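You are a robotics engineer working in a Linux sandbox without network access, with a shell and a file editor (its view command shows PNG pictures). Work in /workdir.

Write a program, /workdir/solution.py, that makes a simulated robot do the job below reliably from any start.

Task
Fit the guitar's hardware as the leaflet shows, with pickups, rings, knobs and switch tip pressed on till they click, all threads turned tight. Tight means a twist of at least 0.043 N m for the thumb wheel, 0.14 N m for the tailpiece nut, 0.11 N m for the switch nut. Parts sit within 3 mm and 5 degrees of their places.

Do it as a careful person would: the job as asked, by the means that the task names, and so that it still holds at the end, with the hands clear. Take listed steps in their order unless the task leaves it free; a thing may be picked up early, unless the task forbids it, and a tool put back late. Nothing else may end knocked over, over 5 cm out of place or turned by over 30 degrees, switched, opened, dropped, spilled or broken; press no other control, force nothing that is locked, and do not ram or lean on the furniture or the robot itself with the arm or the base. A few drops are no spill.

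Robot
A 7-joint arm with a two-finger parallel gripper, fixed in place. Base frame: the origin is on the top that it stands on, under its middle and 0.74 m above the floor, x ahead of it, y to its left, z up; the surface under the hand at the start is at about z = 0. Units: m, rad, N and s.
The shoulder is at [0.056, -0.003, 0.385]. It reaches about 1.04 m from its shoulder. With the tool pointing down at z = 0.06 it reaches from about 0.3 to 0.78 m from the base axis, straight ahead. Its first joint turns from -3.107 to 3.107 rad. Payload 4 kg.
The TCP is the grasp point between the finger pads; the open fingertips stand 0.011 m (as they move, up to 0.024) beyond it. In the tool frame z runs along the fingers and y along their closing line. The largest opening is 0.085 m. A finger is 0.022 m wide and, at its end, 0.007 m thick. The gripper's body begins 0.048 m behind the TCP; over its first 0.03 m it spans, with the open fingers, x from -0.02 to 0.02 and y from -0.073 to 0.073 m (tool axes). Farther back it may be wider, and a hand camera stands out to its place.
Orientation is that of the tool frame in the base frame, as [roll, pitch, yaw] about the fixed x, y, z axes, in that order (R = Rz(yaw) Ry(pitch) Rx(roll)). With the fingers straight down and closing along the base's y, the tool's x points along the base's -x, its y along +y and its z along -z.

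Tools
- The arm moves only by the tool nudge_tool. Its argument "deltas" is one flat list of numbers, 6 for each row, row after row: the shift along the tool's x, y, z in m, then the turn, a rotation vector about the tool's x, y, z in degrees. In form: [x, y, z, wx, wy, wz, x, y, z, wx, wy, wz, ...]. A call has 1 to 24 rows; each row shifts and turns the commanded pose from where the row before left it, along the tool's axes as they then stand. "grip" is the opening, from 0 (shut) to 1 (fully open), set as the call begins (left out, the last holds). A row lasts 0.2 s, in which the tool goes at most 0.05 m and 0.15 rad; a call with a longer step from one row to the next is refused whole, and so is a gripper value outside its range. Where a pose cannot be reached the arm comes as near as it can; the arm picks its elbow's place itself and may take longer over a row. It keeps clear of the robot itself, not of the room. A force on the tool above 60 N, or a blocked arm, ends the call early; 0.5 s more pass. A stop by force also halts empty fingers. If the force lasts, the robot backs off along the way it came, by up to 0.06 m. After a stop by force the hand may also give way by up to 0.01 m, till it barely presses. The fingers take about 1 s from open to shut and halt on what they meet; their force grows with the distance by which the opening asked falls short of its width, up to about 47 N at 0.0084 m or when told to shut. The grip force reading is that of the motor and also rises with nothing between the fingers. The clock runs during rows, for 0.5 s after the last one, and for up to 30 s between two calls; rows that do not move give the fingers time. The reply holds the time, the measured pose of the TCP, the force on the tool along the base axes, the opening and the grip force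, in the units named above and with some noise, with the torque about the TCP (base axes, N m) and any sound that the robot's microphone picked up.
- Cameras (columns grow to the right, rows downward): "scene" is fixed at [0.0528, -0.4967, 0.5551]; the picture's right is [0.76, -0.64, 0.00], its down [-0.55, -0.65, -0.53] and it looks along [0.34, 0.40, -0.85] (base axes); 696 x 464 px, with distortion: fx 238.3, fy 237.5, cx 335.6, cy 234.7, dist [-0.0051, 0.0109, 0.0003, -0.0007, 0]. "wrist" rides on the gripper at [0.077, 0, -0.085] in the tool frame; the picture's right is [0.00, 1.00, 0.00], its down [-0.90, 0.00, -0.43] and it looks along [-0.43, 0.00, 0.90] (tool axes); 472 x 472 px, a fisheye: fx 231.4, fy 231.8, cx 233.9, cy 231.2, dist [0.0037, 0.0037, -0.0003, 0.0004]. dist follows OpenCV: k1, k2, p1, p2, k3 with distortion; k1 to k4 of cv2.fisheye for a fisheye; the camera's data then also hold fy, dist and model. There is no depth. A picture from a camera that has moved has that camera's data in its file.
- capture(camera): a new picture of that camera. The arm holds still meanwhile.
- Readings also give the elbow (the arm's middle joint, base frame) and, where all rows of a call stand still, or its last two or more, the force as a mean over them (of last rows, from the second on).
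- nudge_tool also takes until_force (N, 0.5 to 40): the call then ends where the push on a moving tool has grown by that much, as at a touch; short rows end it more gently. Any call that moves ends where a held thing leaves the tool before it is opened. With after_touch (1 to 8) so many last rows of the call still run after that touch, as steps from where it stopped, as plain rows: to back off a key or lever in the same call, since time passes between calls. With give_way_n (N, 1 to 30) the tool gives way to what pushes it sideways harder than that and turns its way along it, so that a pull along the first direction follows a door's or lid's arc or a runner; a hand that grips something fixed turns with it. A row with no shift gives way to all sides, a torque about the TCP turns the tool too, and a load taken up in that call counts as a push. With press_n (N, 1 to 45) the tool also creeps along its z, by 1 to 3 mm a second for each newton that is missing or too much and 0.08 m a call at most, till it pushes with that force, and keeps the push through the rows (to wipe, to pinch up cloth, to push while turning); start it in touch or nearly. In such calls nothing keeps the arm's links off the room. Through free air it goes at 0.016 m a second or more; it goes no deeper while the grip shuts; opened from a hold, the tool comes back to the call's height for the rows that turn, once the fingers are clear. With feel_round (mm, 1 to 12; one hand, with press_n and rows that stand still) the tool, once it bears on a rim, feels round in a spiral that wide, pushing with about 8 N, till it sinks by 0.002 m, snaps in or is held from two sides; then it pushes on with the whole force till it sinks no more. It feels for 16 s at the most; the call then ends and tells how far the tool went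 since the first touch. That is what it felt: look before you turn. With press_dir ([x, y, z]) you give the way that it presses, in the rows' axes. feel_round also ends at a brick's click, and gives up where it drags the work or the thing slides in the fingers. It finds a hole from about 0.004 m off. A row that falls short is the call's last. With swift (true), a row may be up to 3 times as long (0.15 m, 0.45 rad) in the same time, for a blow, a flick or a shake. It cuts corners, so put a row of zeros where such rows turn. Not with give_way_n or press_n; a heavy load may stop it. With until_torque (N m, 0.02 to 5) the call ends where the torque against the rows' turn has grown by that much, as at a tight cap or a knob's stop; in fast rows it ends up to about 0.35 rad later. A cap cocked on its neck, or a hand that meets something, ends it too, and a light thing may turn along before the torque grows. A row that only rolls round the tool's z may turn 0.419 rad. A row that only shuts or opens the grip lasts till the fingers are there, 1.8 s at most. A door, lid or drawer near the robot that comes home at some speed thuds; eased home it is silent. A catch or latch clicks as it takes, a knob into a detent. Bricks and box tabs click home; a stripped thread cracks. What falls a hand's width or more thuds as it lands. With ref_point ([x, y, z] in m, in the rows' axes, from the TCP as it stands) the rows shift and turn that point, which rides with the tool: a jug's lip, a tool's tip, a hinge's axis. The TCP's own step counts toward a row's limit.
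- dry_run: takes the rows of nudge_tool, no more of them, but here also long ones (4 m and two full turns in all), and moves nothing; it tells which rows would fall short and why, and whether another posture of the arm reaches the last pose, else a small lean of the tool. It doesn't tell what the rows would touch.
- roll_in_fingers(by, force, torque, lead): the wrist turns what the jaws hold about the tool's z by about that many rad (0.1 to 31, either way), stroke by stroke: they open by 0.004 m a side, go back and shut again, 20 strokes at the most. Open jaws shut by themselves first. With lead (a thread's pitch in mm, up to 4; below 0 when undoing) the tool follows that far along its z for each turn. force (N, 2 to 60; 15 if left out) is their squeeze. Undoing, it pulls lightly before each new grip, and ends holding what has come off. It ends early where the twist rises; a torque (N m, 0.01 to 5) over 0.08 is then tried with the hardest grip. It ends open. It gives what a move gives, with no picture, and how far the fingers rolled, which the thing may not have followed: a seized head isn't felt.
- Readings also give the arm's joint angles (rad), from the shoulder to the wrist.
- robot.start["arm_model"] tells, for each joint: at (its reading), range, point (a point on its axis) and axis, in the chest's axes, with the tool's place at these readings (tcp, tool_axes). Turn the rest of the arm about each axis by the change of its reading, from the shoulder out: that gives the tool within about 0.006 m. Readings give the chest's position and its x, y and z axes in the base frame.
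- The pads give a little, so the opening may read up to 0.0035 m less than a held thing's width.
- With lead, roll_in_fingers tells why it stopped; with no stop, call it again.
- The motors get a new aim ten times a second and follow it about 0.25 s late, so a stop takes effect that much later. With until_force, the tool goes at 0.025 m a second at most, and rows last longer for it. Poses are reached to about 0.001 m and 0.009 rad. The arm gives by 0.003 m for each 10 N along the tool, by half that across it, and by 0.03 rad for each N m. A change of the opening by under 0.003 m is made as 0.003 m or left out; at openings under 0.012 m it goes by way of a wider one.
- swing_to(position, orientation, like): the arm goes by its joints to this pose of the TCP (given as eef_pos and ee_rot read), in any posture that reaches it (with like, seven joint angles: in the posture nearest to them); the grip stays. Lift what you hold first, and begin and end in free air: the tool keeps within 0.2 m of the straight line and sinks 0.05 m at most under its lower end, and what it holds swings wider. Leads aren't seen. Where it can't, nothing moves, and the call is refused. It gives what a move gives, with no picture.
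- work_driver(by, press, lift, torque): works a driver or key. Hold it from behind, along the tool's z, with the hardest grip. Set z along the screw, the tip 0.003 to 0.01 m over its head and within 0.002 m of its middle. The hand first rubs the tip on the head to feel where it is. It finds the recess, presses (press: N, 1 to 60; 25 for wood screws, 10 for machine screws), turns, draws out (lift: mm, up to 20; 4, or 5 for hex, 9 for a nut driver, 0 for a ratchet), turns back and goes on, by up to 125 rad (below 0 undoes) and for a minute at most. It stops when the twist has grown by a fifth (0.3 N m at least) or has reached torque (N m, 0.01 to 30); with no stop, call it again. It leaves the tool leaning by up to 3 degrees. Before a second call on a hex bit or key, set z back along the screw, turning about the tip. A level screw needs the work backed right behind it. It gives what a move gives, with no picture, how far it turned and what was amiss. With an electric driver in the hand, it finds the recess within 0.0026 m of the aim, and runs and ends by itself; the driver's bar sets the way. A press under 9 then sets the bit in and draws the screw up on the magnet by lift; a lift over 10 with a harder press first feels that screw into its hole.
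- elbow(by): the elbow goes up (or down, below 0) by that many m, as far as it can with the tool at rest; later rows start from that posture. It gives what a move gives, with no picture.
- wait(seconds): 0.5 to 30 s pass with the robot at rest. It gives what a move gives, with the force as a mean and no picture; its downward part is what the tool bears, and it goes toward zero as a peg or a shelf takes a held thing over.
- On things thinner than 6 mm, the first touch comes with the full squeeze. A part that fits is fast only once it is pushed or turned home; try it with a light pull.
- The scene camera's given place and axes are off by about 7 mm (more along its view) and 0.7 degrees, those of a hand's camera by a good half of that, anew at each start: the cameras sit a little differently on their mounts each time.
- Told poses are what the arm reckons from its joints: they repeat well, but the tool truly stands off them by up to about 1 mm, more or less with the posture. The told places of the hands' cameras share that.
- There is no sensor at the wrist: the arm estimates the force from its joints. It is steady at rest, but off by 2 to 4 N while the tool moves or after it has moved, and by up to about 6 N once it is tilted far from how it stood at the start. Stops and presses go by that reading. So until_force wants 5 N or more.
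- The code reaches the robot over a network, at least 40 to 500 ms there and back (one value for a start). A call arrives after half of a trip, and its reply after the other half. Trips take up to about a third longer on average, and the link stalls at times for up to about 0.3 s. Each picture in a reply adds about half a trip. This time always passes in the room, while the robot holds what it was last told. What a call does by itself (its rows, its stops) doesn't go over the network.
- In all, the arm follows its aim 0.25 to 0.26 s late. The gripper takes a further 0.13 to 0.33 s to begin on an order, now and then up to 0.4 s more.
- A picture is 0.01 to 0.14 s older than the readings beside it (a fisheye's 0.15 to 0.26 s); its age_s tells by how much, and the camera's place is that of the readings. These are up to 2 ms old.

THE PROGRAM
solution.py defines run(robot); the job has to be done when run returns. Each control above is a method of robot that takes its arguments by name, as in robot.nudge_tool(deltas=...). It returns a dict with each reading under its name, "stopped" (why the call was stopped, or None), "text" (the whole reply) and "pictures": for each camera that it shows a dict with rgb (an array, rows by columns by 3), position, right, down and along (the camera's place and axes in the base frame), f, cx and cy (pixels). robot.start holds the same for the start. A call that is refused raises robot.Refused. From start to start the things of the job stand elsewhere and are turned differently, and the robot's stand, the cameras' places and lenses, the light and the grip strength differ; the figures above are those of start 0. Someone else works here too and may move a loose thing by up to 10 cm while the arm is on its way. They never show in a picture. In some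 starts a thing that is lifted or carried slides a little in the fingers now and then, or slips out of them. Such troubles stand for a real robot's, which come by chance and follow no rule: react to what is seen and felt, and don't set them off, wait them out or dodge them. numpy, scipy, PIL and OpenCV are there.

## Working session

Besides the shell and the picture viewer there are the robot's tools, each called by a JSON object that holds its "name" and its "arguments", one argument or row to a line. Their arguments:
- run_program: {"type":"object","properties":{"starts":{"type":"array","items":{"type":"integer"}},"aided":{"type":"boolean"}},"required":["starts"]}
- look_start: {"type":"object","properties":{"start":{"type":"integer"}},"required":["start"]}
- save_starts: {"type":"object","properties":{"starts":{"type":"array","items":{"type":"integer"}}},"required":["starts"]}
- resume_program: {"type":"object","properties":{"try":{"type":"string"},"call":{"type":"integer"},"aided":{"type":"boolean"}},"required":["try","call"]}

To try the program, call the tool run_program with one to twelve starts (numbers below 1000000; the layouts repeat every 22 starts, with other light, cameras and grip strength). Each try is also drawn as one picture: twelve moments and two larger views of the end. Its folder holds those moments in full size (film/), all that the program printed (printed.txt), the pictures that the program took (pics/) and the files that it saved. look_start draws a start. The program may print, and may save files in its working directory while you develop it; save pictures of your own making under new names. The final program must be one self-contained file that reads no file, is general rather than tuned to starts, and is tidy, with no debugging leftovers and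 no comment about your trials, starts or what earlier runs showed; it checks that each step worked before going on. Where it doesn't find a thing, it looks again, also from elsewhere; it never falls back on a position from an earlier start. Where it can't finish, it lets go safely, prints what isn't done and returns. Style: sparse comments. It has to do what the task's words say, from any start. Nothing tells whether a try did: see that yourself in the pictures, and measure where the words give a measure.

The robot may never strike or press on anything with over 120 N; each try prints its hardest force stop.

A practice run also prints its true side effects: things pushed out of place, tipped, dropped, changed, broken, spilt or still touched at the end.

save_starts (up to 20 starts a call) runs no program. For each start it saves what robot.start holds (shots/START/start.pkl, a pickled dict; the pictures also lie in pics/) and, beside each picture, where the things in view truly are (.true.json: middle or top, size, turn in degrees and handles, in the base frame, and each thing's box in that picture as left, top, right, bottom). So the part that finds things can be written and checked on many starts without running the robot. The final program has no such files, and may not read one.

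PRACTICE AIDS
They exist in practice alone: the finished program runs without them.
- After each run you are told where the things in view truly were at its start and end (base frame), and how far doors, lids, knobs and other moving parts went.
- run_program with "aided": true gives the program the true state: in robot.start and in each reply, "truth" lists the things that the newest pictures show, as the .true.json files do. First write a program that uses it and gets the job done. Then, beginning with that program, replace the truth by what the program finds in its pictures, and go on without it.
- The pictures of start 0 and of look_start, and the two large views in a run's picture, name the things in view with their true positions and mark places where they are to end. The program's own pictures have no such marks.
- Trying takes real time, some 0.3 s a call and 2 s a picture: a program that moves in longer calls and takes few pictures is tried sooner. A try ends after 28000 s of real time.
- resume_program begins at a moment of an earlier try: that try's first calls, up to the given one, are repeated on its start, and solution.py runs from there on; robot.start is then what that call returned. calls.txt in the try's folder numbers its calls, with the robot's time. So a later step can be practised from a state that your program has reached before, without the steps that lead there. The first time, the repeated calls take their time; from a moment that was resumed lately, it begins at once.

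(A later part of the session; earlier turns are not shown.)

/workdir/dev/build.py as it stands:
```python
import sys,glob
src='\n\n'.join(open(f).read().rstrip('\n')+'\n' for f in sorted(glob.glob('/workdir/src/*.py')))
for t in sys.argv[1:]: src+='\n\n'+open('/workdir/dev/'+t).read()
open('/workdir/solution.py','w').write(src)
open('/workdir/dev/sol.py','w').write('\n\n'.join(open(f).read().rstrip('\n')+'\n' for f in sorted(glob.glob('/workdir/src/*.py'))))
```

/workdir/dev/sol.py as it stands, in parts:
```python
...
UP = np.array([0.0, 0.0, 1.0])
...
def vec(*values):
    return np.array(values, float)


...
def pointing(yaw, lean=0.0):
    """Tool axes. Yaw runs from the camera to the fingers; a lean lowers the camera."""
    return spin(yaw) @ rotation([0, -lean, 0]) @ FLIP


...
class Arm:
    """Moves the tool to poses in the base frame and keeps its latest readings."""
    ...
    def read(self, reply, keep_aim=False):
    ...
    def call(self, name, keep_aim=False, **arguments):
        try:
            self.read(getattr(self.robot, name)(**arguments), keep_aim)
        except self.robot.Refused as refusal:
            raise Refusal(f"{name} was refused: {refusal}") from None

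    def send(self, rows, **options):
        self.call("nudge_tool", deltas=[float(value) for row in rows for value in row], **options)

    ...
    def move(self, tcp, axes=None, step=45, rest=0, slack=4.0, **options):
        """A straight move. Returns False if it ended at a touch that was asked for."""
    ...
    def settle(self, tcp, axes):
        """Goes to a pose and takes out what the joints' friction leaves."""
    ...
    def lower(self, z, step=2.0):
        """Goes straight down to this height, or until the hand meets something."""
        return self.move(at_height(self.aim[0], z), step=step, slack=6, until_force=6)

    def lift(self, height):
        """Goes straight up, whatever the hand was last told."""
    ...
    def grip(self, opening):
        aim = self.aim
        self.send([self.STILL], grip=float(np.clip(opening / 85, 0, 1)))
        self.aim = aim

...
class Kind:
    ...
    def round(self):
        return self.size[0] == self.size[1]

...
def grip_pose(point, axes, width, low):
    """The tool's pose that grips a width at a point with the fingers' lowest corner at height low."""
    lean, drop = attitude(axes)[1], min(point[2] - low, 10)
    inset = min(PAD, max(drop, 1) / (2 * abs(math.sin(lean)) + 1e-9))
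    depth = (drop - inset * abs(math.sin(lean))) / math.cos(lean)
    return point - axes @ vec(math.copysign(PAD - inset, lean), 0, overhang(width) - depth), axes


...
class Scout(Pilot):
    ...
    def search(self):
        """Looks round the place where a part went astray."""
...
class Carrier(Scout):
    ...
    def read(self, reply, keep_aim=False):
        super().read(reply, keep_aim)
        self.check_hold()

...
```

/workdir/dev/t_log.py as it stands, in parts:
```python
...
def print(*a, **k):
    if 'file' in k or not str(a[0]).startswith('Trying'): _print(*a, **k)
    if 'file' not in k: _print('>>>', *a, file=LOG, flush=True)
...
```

{"name": "resume_program", "arguments": {
  "try": "030_start6",
  "call": 240,
  "aided": true
}}

```text
start 6: the program ran to its end; ended at 449 s after 1 calls; force stops 1, the hardest at 112 N; side effects: wj guitar was pushed out of place; wj wheel is still touched; picture: runs/031_start6/film.png
truly, at the start (base frame, m): guitar bridge middle [0.468, -0.18, 0.006], turned 1.0 degrees; guitar tailpiece middle [0.492, -0.425, 0.006], turned 6.0 degrees; switch plate middle [0.168, -0.235, 0.018], turned 90.0 degrees; guitar pickup middle [0.171, 0.446, 0.013], turned 46.0 degrees; pickup ring middle [0.403, -0.17, 0.004], turned -2.0 degrees; guitar pickup middle [0.282, 0.525, 0.013], turned 113.0 degrees; pickup ring middle [0.291, -0.231, 0.004], turned -8.0 degrees; thumb wheel middle [0.154, -0.144, 0.011], turned -90.0 degrees; tailpiece nut middle [0.121, -0.248, 0.007], turned 62.0 degrees; thumb wheel middle [0.168, -0.185, 0.019], turned -90.0 degrees; tailpiece nut middle [-0.048, -0.213, 0.007], turned 43.0 degrees; volume knob middle [0.509, -0.154, 0.008], turned -175.0 degrees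; volume knob middle [0.228, -0.248, 0.008], turned -118.0 degrees; tone knob middle [0.498, -0.016, 0.008], turned 28.0 degrees; switch nut middle [0.168, -0.285, 0.02], turned -90.0 degrees; switch tip middle [0.003, -0.284, 0.006], turned -17.0 degrees
truly, at the end (base frame, m): guitar bridge middle [0.468, -0.18, 0.006], turned 1.0 degrees; guitar tailpiece middle [0.492, -0.425, 0.006], turned 6.0 degrees; guitar pickup middle [0.171, 0.446, 0.013], turned 46.0 degrees; pickup ring middle [0.403, -0.17, 0.004], turned -2.0 degrees; guitar pickup middle [0.282, 0.525, 0.013], turned 113.0 degrees; pickup ring middle [0.291, -0.231, 0.004], turned -8.0 degrees; thumb wheel middle [0.345, 0.208, 0.059], turned -124.0 degrees; tailpiece nut middle [0.121, -0.248, 0.007], turned 62.0 degrees; tailpiece nut middle [-0.048, -0.213, 0.007], turned 43.0 degrees; volume knob middle [0.509, -0.154, 0.008], turned -175.0 degrees; volume knob middle [0.228, -0.248, 0.008], turned -118.0 degrees; tone knob middle [0.307, -0.128, 0.008], turned -103.0 degrees; tone knob middle [0.498, -0.016, 0.008], turned 28.0 degrees; switch tip middle [0.003, -0.284, 0.006], turned -17.0 degrees; electric guitar middle [0.221, -0.067, 0.036], turned -107.0 degrees; guitar plan middle [0.612, 0.312, 0.133], turned -89.0 degrees
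[338.8 176.7  70.1] [0.72 0.78 0.03 2.15 0.36 0.34 0.56]
[339.6 206.8  75.7] [ 0.54  0.79  0.02  2.07 -0.3   0.44 -0.05] [ -3.6  -1.  -18.1] 18.4 stopped in row 13: the force on the tool passed its limit at 112 N (the readings are from after the stop); the commanded pose is now the measured one
time: 449.2
eef_pos: [0.3396, 0.2068, 0.0757]
ee_rot: [-3.077, 0.163, 0.21]
contact_force: [-3.6, -1.0, -18.1]
torque: [-0.09, 0.06, -0.11]
opening: 0.0184
finger_force: 39.2
joint angles: [0.543, 0.785, 0.016, 2.07, -0.297, 0.436, -0.049]
elbow: [0.3182, 0.1491, 0.682]
joints allow a turn about the tool's z of: [3.84, -4.538]
chest position: [0.0003, -0.0001, 0.3849]
chest axes: [[1.0, 0.0, -0.0002], [0.0, 1.0, -0.0001], [0.0002, 0.0001, 1.0]]
stops so far: 1, the hardest at 112 N
stopped in row 13: the force on the tool passed its limit at 112 N (the readings are from after the stop); the commanded pose is now the measured one
```

View /workdir/runs/031_start6/film.png

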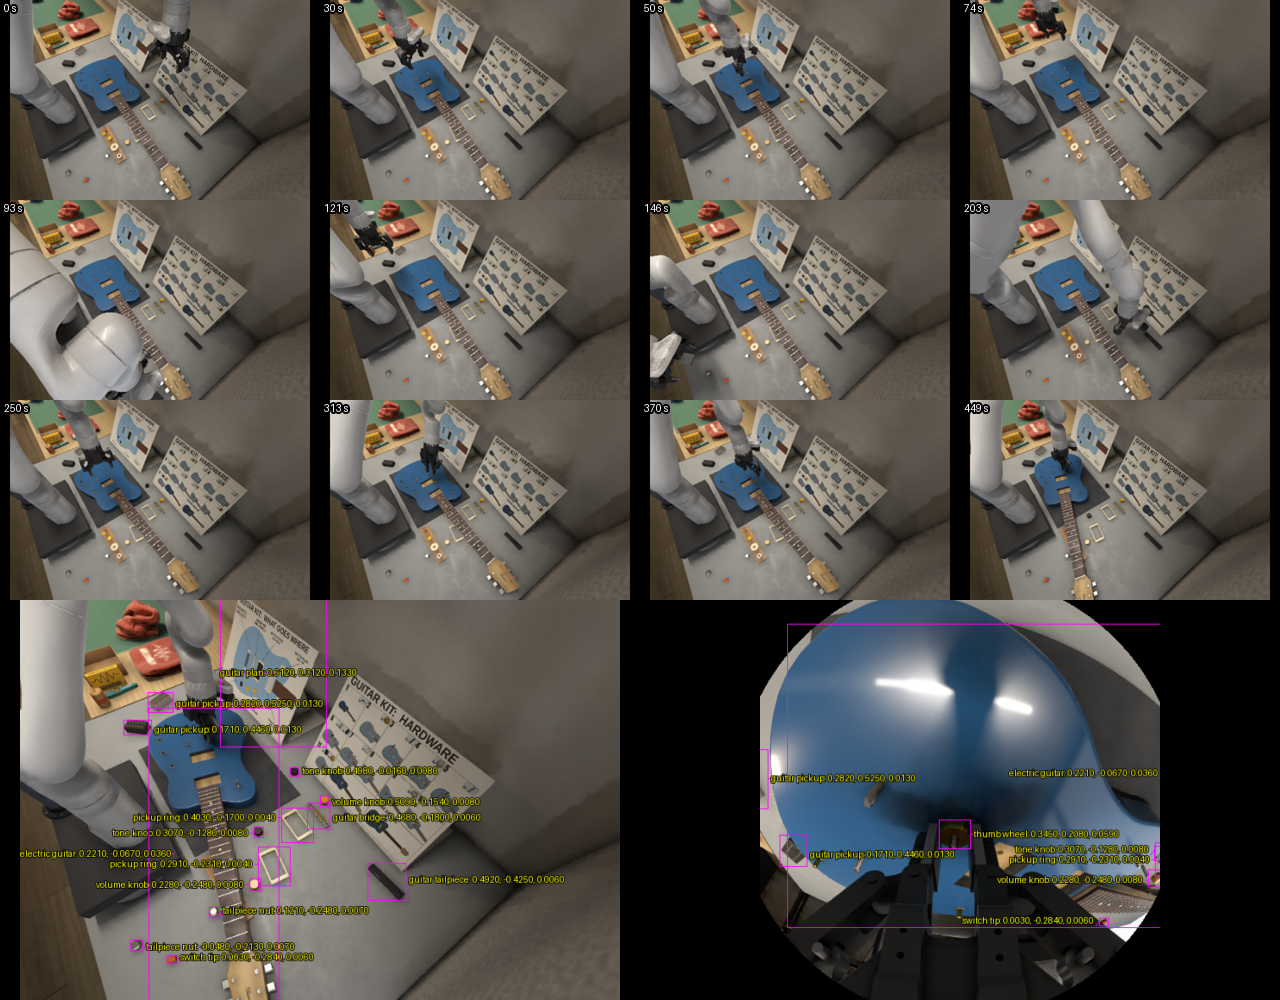

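```bash
cd /workdir && ls runs/031_start6/film
```

```text
00_0s.png
01_30s.png
02_50s.png
03_74s.png
04_93s.png
05_121s.png
06_146s.png
07_203s.png
08_250s.png
09_313s.png
10_370s.png
11_449s.png
```

```bash
cd /workdir && sed -n 238,242p runs/030_start6/calls.txt; tail -3 runs/031_start6/calls.txt; cat > dev/t_x.py <<'E'
def run(robot):
    f = Arm(robot); np.set_printoptions(precision=2, suppress=True, linewidth=200)
    def say(w): print(w, f.text.split('\n')[0], f.tcp, f.joints, f.force, round(f.opening, 1), (f.stopped or '')[:70])
    f.call('wait', keep_aim=True, seconds=6); say('wait')
    centre = vec(338.81, 172.49, 50.); width, stroke, rows = 19, 2.1, 15
    point = (f.axes.T @ (centre - f.tcp) / 1000).tolist()
    turn = np.degrees(-f.axes[2] * stroke / rows)
    f.grip(10); say('grip')
    f.call('wait', keep_aim=True, seconds=3); say('wait')
    for i in range(5):
        f.send([[0, 0, 0, *turn]] * 3, ref_point=point); say(i)
        if f.stopped: break
E
python dev/build.py t_x.py
```

```text
238 444.2 s nudge_tool
239 445.4 s nudge_tool
240 446.6 s nudge_tool
241 449.3 s nudge_tool
242 450.5 s nudge_tool
239 444.4 s nudge_tool
240 445.6 s nudge_tool
241 449.2 s nudge_tool
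```

{"name": "resume_program", "arguments": {
  "try": "030_start6",
  "call": 240
}}

```text
start 6: the program ran to its end; ended at 459 s after 4 calls; force stops 1, the hardest at 152 N; side effects: wj guitar was pushed out of place; picture: runs/032_start6/film.png
truly, at the start (base frame, m): guitar bridge middle [0.468, -0.18, 0.006], turned 1.0 degrees; guitar tailpiece middle [0.492, -0.425, 0.006], turned 6.0 degrees; switch plate middle [0.168, -0.235, 0.018], turned 90.0 degrees; guitar pickup middle [0.171, 0.446, 0.013], turned 46.0 degrees; pickup ring middle [0.403, -0.17, 0.004], turned -2.0 degrees; guitar pickup middle [0.282, 0.525, 0.013], turned 113.0 degrees; pickup ring middle [0.291, -0.231, 0.004], turned -8.0 degrees; thumb wheel middle [0.154, -0.144, 0.011], turned -90.0 degrees; tailpiece nut middle [0.121, -0.248, 0.007], turned 62.0 degrees; thumb wheel middle [0.168, -0.185, 0.019], turned -90.0 degrees; tailpiece nut middle [-0.048, -0.213, 0.007], turned 43.0 degrees; volume knob middle [0.509, -0.154, 0.008], turned -175.0 degrees; volume knob middle [0.228, -0.248, 0.008], turned -118.0 degrees; tone knob middle [0.498, -0.016, 0.008], turned 28.0 degrees; switch nut middle [0.168, -0.285, 0.02], turned -90.0 degrees; switch tip middle [0.003, -0.284, 0.006], turned -17.0 degrees
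truly, at the end (base frame, m): guitar bridge middle [0.468, -0.18, 0.006], turned 1.0 degrees; guitar tailpiece middle [0.492, -0.425, 0.006], turned 6.0 degrees; guitar pickup middle [0.154, 0.477, 0.013], turned 35.0 degrees; pickup ring middle [0.403, -0.17, 0.004], turned -2.0 degrees; guitar pickup middle [0.282, 0.525, 0.013], turned 113.0 degrees; pickup ring middle [0.291, -0.231, 0.004], turned -8.0 degrees; thumb wheel middle [0.331, 0.285, 0.053], turned -72.0 degrees; tailpiece nut middle [0.121, -0.248, 0.007], turned 62.0 degrees; tailpiece nut middle [-0.048, -0.213, 0.007], turned 43.0 degrees; volume knob middle [0.509, -0.154, 0.008], turned -175.0 degrees; volume knob middle [0.228, -0.248, 0.008], turned -118.0 degrees; tone knob middle [0.307, -0.128, 0.008], turned -103.0 degrees; tone knob middle [0.498, -0.016, 0.008], turned 28.0 degrees; switch tip middle [0.003, -0.284, 0.006], turned -17.0 degrees; electric guitar middle [0.23, 0.001, 0.037], turned -102.0 degrees; guitar plan middle [0.612, 0.312, 0.133], turned -89.0 degrees
wait time: 452.2 [338.8 176.7  70.1] [0.72 0.78 0.03 2.15 0.36 0.34 0.56] [ 1.  -0.5  0. ] 28.1 
grip time: 453.6 [339.1 176.4  70.9] [0.72 0.78 0.03 2.16 0.36 0.33 0.56] [ 1.8 -0.5 -1.5] 18.9 
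wait time: 457.2 [339.1 176.4  70.9] [0.72 0.78 0.04 2.16 0.36 0.33 0.56] [ 2.3 -0.4 -1.4] 18.9 
0 time: 458.5 [338.8 177.1  71.6] [0.68 0.79 0.03 2.12 0.23 0.39 0.45] [ 1.4 -0.9 -0.3] 8.8 stopped in row 3: the force on the tool passed its limit at 152 N (the
```

```bash
cd /workdir
cat > dev/t_x.py <<'E'
def run(robot):
    f = Arm(robot); np.set_printoptions(precision=2, suppress=True, linewidth=200)
    def say(w):
        print(w, f.tcp, f.force, round(f.opening, 1), (f.stopped or '')[:70], [l for l in f.text.split('\n') if 'heard' in l])
        if f.stopped: raise Trouble
    centre = vec(338.81, 172.49, 50.); width, stroke, rows = 19, 2.1, 15
    point = (f.axes.T @ (centre - f.tcp) / 1000).tolist()
    turn = np.degrees(-f.axes[2] * stroke / rows)
    try:
        f.grip(10); say('grip')
        for d in ((2,0,0),(0,2,0),(0,0,-1.5)):
            v = f.axes.T @ vec(*d) / 1000
            f.send([[*v,0,0,0]] + [[*-v,0,0,0]] * 2 + [[*v,0,0,0]] if d[2] == 0 else [[*v,0,0,0], f.STILL, [*-v,0,0,0]]); say(d)
        f.send([[0, 0, 0, *-turn]] * 4, ref_point=point); say('ccw')
        f.send([[0, 0, 0, *turn]] * 4, ref_point=point); say('back')
        for i in range(15):
            f.send([[0, 0, 0, *turn]], ref_point=point); say(i)
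    except Trouble: pass
E
python dev/build.py t_x.py
```

```text
(no output)
```

{"name": "resume_program", "arguments": {
  "try": "030_start6",
  "call": 240
}}

```text
start 6: the program ran to its end; ended at 447 s after 1 calls; force stops 1, the hardest at 143 N; side effects: wj guitar was pushed out of place; picture: runs/033_start6/film.png
truly, at the start (base frame, m): guitar bridge middle [0.468, -0.18, 0.006], turned 1.0 degrees; guitar tailpiece middle [0.492, -0.425, 0.006], turned 6.0 degrees; switch plate middle [0.168, -0.235, 0.018], turned 90.0 degrees; guitar pickup middle [0.171, 0.446, 0.013], turned 46.0 degrees; pickup ring middle [0.403, -0.17, 0.004], turned -2.0 degrees; guitar pickup middle [0.282, 0.525, 0.013], turned 113.0 degrees; pickup ring middle [0.291, -0.231, 0.004], turned -8.0 degrees; thumb wheel middle [0.154, -0.144, 0.011], turned -90.0 degrees; tailpiece nut middle [0.121, -0.248, 0.007], turned 62.0 degrees; thumb wheel middle [0.168, -0.185, 0.019], turned -90.0 degrees; tailpiece nut middle [-0.048, -0.213, 0.007], turned 43.0 degrees; volume knob middle [0.509, -0.154, 0.008], turned -175.0 degrees; volume knob middle [0.228, -0.248, 0.008], turned -118.0 degrees; tone knob middle [0.498, -0.016, 0.008], turned 28.0 degrees; switch nut middle [0.168, -0.285, 0.02], turned -90.0 degrees; switch tip middle [0.003, -0.284, 0.006], turned -17.0 degrees
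truly, at the end (base frame, m): guitar bridge middle [0.468, -0.18, 0.006], turned 1.0 degrees; guitar tailpiece middle [0.492, -0.425, 0.006], turned 6.0 degrees; switch plate middle [0.168, -0.235, 0.018], turned 90.0 degrees; guitar pickup middle [0.156, 0.477, 0.013], turned 36.0 degrees; pickup ring middle [0.403, -0.17, 0.004], turned -2.0 degrees; guitar pickup middle [0.282, 0.525, 0.013], turned 113.0 degrees; pickup ring middle [0.291, -0.231, 0.004], turned -8.0 degrees; thumb wheel middle [0.331, 0.286, 0.053], turned -107.0 degrees; tailpiece nut middle [-0.048, -0.213, 0.007], turned 43.0 degrees; volume knob middle [0.509, -0.154, 0.008], turned -175.0 degrees; volume knob middle [0.228, -0.248, 0.008], turned -118.0 degrees; tone knob middle [0.307, -0.128, 0.008], turned -103.0 degrees; tone knob middle [0.498, -0.016, 0.008], turned 28.0 degrees; switch nut middle [0.168, -0.285, 0.02], turned -90.0 degrees; switch tip middle [0.003, -0.284, 0.006], turned -17.0 degrees; electric guitar middle [0.214, 0.008, 0.037], turned -105.0 degrees
grip [339.1 177.1  71.7] [ 0.5 -1.3 -1.2] 10.0 stopped in row 1: the force on the tool passed its limit at 143 N (the []
```

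```bash
cd /workdir && python - <<'E'
import glob,re,collections
for d in sorted(glob.glob('runs/026_*'))+sorted(glob.glob('runs/030_*')):
    L=open(d+'/trace.txt').read().split('\n'); out=collections.OrderedDict()
    for a,b in zip(L,L[1:]):
        if re.search(r'run_down nudge',b) and not re.search(r'run_down nudge',a):
            m=re.findall(r'\[([^\]]*)\]',a); p=[float(x) for x in m[0].split()]; t=[float(x) for x in m[1].split()]
            k='(%.0f,%.0f,%.0f)l%.0f'%(round(p[0]/10)*10,round(p[1]/10)*10,round(p[2]/10)*10,t[1])+('!!' if 'passed its limit' in b else '')
            out[k]=out.get(k,0)+1
    print(d[5:],' '.join('%s%s'%(k,'x%d'%n if n>1 else '') for k,n in out.items()))
E
```

```text
026_start0 (340,120,70)l10x2 (270,120,70)l15 (270,120,70)l16 (340,180,80)l10x3 (260,180,80)l10x2
026_start13 (340,70,70)l10x2 (270,80,70)l15x2 (340,130,80)l10x2 (260,130,80)l15x4 (260,130,80)l16
026_start19 (340,-30,70)l10x2 (270,-30,70)l21x2
026_start2 (340,70,70)l10x2 (270,80,70)l15x2 (340,130,80)l10x4 (260,130,80)l15x2 (380,-120,70)l10x2
026_start20 (330,150,70)l10x2 (280,100,70)l16 (280,100,70)l15 (300,190,80)l10x2
026_start3 (340,70,70)l10x2 (270,70,70)l16 (270,80,70)l16 (340,130,80)l10x2 (260,130,80)l16x2 (380,-130,70)l10x2
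026_start4 (340,130,70)l10x2 (270,130,70)l16x2 (340,180,80)l10x2 (260,180,80)l10x2
026_start5 (340,-130,70)l10x2 (270,-130,70)l15 (270,-130,70)l16 (350,-70,80)l10x2 (270,-70,80)l15 (260,-70,80)l15
026_start7 (340,70,70)l10x2 (270,80,70)l15x2 (340,130,80)l10 (350,130,80)l10 (260,130,80)l16x2
026_start8 (340,-30,70)l10x2 (270,-30,70)l15x2 (350,30,80)l10x2 (260,30,80)l15 (260,30,80)l16 (380,-230,70)l0x2
030_start10 (340,80,70)l10 (340,70,70)l10 (320,120,80)l10x2 (240,120,80)l16x2 (350,-140,70)l10x2
030_start11 (340,70,70)l10x2 (270,80,70)l16 (270,80,70)l15 (350,130,80)l10 (340,130,80)l10 (260,120,80)l15 (260,120,80)l16 (370,-130,70)l10x2
030_start12 (340,120,70)l10 (340,130,70)l10 (330,180,80)l10x3 (250,180,80)l10 (240,180,80)l10 (350,-70,70)l10x2
030_start14 (340,70,70)l10x8 (340,70,70)l11 (330,120,80)l10x2 (240,120,80)l16 (240,120,80)l15 (350,-130,70)l10x2
030_start15 (340,130,70)l10x2 (270,130,70)l15 (270,130,70)l16
030_start16 (340,130,70)l10!!
030_start17 (340,170,70)l10x2 (320,220,80)l10x2
030_start18 (340,170,70)l10x8 (340,180,70)l10 (270,170,70)l10x2 (330,220,80)l0 (330,220,80)l-0 (250,220,80)l10x2
030_start6 (340,180,70)l10!! (330,240,70)l0 (330,240,70)l-0
030_start9 (340,70,70)l10x2 (270,70,70)l16 (270,70,70)l15 (330,130,80)l10 (330,130,80)l10!! (370,170,80)l-0 (260,200,80)l10x2 (360,-60,70)l10x2
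```

```bash
cd /workdir && cat > dev/t_x.py <<'E'
def run(robot):
    f = Arm(robot); np.set_printoptions(precision=2, suppress=True, linewidth=200)
    def say(w):
        print(w, f.tcp, f.force, round(f.opening, 1), (f.stopped or '')[:70], [l for l in f.text.split('\n') if 'heard' in l])
        if f.stopped and 'limit' in f.stopped: raise Trouble
    try:
        f.lift(40); f.grip(0)
        f.move(f.aim[0] + [35, -60, 0])
        f.lower(60); say('top')
        for i in range(3):
            rows = [[*(f.axes.T @ vec(*d) / 1000), 0, 0, 0] for d in ((2,0,0),(-2,0,0),(0,2,0),(0,-2,0))] * 4
            f.send(rows, press_n=20, press_dir=(-f.axes[2]).tolist()); say('rub')
        f.lift(40)
    except Trouble: pass
E
python dev/build.py t_x.py
```

```text
(no output)
```

{"name": "resume_program", "arguments": {
  "try": "030_start6",
  "call": 240
}}

```text
start 6: the program ran to its end; ended at 469 s after 9 calls; force stops 0; side effects: none; picture: runs/034_start6/film.png
truly, at the start (base frame, m): guitar bridge middle [0.468, -0.18, 0.006], turned 1.0 degrees; guitar tailpiece middle [0.492, -0.425, 0.006], turned 6.0 degrees; switch plate middle [0.168, -0.235, 0.018], turned 90.0 degrees; guitar pickup middle [0.171, 0.446, 0.013], turned 46.0 degrees; pickup ring middle [0.403, -0.17, 0.004], turned -2.0 degrees; guitar pickup middle [0.282, 0.525, 0.013], turned 113.0 degrees; pickup ring middle [0.291, -0.231, 0.004], turned -8.0 degrees; thumb wheel middle [0.154, -0.144, 0.011], turned -90.0 degrees; tailpiece nut middle [0.121, -0.248, 0.007], turned 62.0 degrees; thumb wheel middle [0.168, -0.185, 0.019], turned -90.0 degrees; tailpiece nut middle [-0.048, -0.213, 0.007], turned 43.0 degrees; volume knob middle [0.509, -0.154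, 0.008], turned -175.0 degrees; volume knob middle [0.228, -0.248, 0.008], turned -118.0 degrees; tone knob middle [0.498, -0.016, 0.008], turned 28.0 degrees; switch nut middle [0.168, -0.285, 0.02], turned -90.0 degrees; switch tip middle [0.003, -0.284, 0.006], turned -17.0 degrees
truly, at the end (base frame, m): guitar bridge middle [0.468, -0.18, 0.006], turned 1.0 degrees; guitar tailpiece middle [0.492, -0.425, 0.006], turned 6.0 degrees; switch plate middle [0.168, -0.235, 0.018], turned 90.0 degrees; guitar pickup middle [0.171, 0.446, 0.013], turned 46.0 degrees; pickup ring middle [0.403, -0.17, 0.004], turned -2.0 degrees; guitar pickup middle [0.282, 0.525, 0.013], turned 113.0 degrees; pickup ring middle [0.291, -0.231, 0.004], turned -8.0 degrees; thumb wheel middle [0.339, 0.173, 0.053], turned -35.0 degrees; tailpiece nut middle [0.121, -0.248, 0.007], turned 62.0 degrees; thumb wheel middle [0.168, -0.185, 0.019], turned -90.0 degrees; tailpiece nut middle [-0.048, -0.213, 0.007], turned 43.0 degrees; volume knob middle [0.509, -0.154, 0.008], turned -175.0 degrees; volume knob middle [0.228, -0.248, 0.008], turned -118.0 degrees; tone knob middle [0.498, -0.016, 0.008], turned 28.0 degrees; switch nut middle [0.168, -0.285, 0.02], turned -90.0 degrees; switch tip middle [0.003, -0.284, 0.006], turned -17.0 degrees
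top [373.5 114.9  68.4] [ 2.9 -0.5  1.4] 0.0 stopped in row 3: the force on the tool changed by as much as was aske []
rub [373.6 115.   68.2] [-1.2 -3.2 19.4] 0.0  []
rub [373.6 115.   68.2] [-1.  -2.6 18.7] 0.0  []
rub [373.6 115.   68.2] [-1.6 -2.4 20.4] 0.0  []
```

```bash
cd /workdir && cat > dev/t_x.py <<'E'
def run(robot):
    f = Arm(robot); np.set_printoptions(precision=2, suppress=True, linewidth=200)
    def say(w):
        print(w, f.tcp, f.force, round(f.opening, 1), (f.stopped or '')[:70], [l for l in f.text.split('\n') if 'heard' in l])
        if f.stopped and 'limit' in f.stopped: raise Trouble
    centre = vec(338.81, 172.49, 50.); width, stroke, rows = 19, 2.1, 15
    try:
        for lean, low, yaw in ((0, 51, -150), (0, 44.7, -150), (0.18, 51, -88), (0.18, 44.7, -88)):
            tcp, axes = grip_pose(centre + (low - 44.7) * UP, pointing(np.radians(yaw), lean), 19, low)
            f.grip(28); f.lift(30); f.move(tcp + 30 * UP, axes); f.settle(tcp + 30 * UP, axes); f.lower(tcp[2] + 2); f.settle(tcp, axes)
            point = (f.axes.T @ (centre - f.tcp) / 1000).tolist()
            turn = np.degrees(-f.axes[2] * 0.14)
            for i in range(2):
                f.grip(10)
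                if f.stopped: say('grip')
                f.send([[0, 0, 0, *turn]] * 6 + [[0, 0, 0, *-turn]] * 6 + [[0, 0, 0, *turn]] * 6 + [[0, 0, 0, *-turn]] * 6, ref_point=point); say((lean, low))
                f.grip(28)
    except Trouble as e: print(e)
E
python dev/build.py t_x.py
```

```text
(no output)
```

{"name": "resume_program", "arguments": {
  "try": "030_start6",
  "call": 240
}}

```text
start 6: the program ran to its end; ended at 466 s after 13 calls; force stops 1, the hardest at 101 N; side effects: wj guitar was pushed out of place; wj wheel is still touched; picture: runs/035_start6/film.png
truly, at the start (base frame, m): guitar bridge middle [0.468, -0.18, 0.006], turned 1.0 degrees; guitar tailpiece middle [0.492, -0.425, 0.006], turned 6.0 degrees; switch plate middle [0.168, -0.235, 0.018], turned 90.0 degrees; guitar pickup middle [0.171, 0.446, 0.013], turned 46.0 degrees; pickup ring middle [0.403, -0.17, 0.004], turned -2.0 degrees; guitar pickup middle [0.282, 0.525, 0.013], turned 113.0 degrees; pickup ring middle [0.291, -0.231, 0.004], turned -8.0 degrees; thumb wheel middle [0.154, -0.144, 0.011], turned -90.0 degrees; tailpiece nut middle [0.121, -0.248, 0.007], turned 62.0 degrees; thumb wheel middle [0.168, -0.185, 0.019], turned -90.0 degrees; tailpiece nut middle [-0.048, -0.213, 0.007], turned 43.0 degrees; volume knob middle [0.509, -0.154, 0.008], turned -175.0 degrees; volume knob middle [0.228, -0.248, 0.008], turned -118.0 degrees; tone knob middle [0.498, -0.016, 0.008], turned 28.0 degrees; switch nut middle [0.168, -0.285, 0.02], turned -90.0 degrees; switch tip middle [0.003, -0.284, 0.006], turned -17.0 degrees
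truly, at the end (base frame, m): guitar bridge middle [0.468, -0.18, 0.006], turned 1.0 degrees; guitar tailpiece middle [0.492, -0.425, 0.006], turned 6.0 degrees; switch plate middle [0.168, -0.235, 0.018], turned 90.0 degrees; guitar pickup middle [0.171, 0.446, 0.013], turned 46.0 degrees; pickup ring middle [0.403, -0.17, 0.004], turned -2.0 degrees; guitar pickup middle [0.282, 0.525, 0.013], turned 113.0 degrees; pickup ring middle [0.291, -0.231, 0.004], turned -8.0 degrees; thumb wheel middle [0.345, 0.213, 0.063], turned -109.0 degrees; thumb wheel middle [0.168, -0.185, 0.019], turned -90.0 degrees; tailpiece nut middle [-0.048, -0.213, 0.007], turned 43.0 degrees; volume knob middle [0.509, -0.154, 0.008], turned -175.0 degrees; volume knob middle [0.228, -0.248, 0.008], turned -118.0 degrees; tone knob middle [0.307, -0.128, 0.008], turned -103.0 degrees; tone knob middle [0.498, -0.016, 0.008], turned 28.0 degrees; switch nut middle [0.167, -0.284, 0.02], turned -90.0 degrees; switch tip middle [0.003, -0.284, 0.006], turned -17.0 degrees
(0, 51) [354.2 211.   80.9] [  5.8   5.3 -15.4] 18.4 stopped in row 9: the force on the tool passed its limit at 101 N (the []
```

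```bash
cd /workdir; ls; wc -l src/*.py
```

```text
dev
pics
runs
shots
solution.py
src
start0
tmp
   90 src/a_base.py
  154 src/b_arm.py
   82 src/c_view.py
  139 src/d_guitar.py
  170 src/e_parts.py
  156 src/f_room.py
  353 src/g_vision.py
  105 src/h_pilot.py
  127 src/i_scout.py
  421 src/j_fitter.py
 1797 total
```

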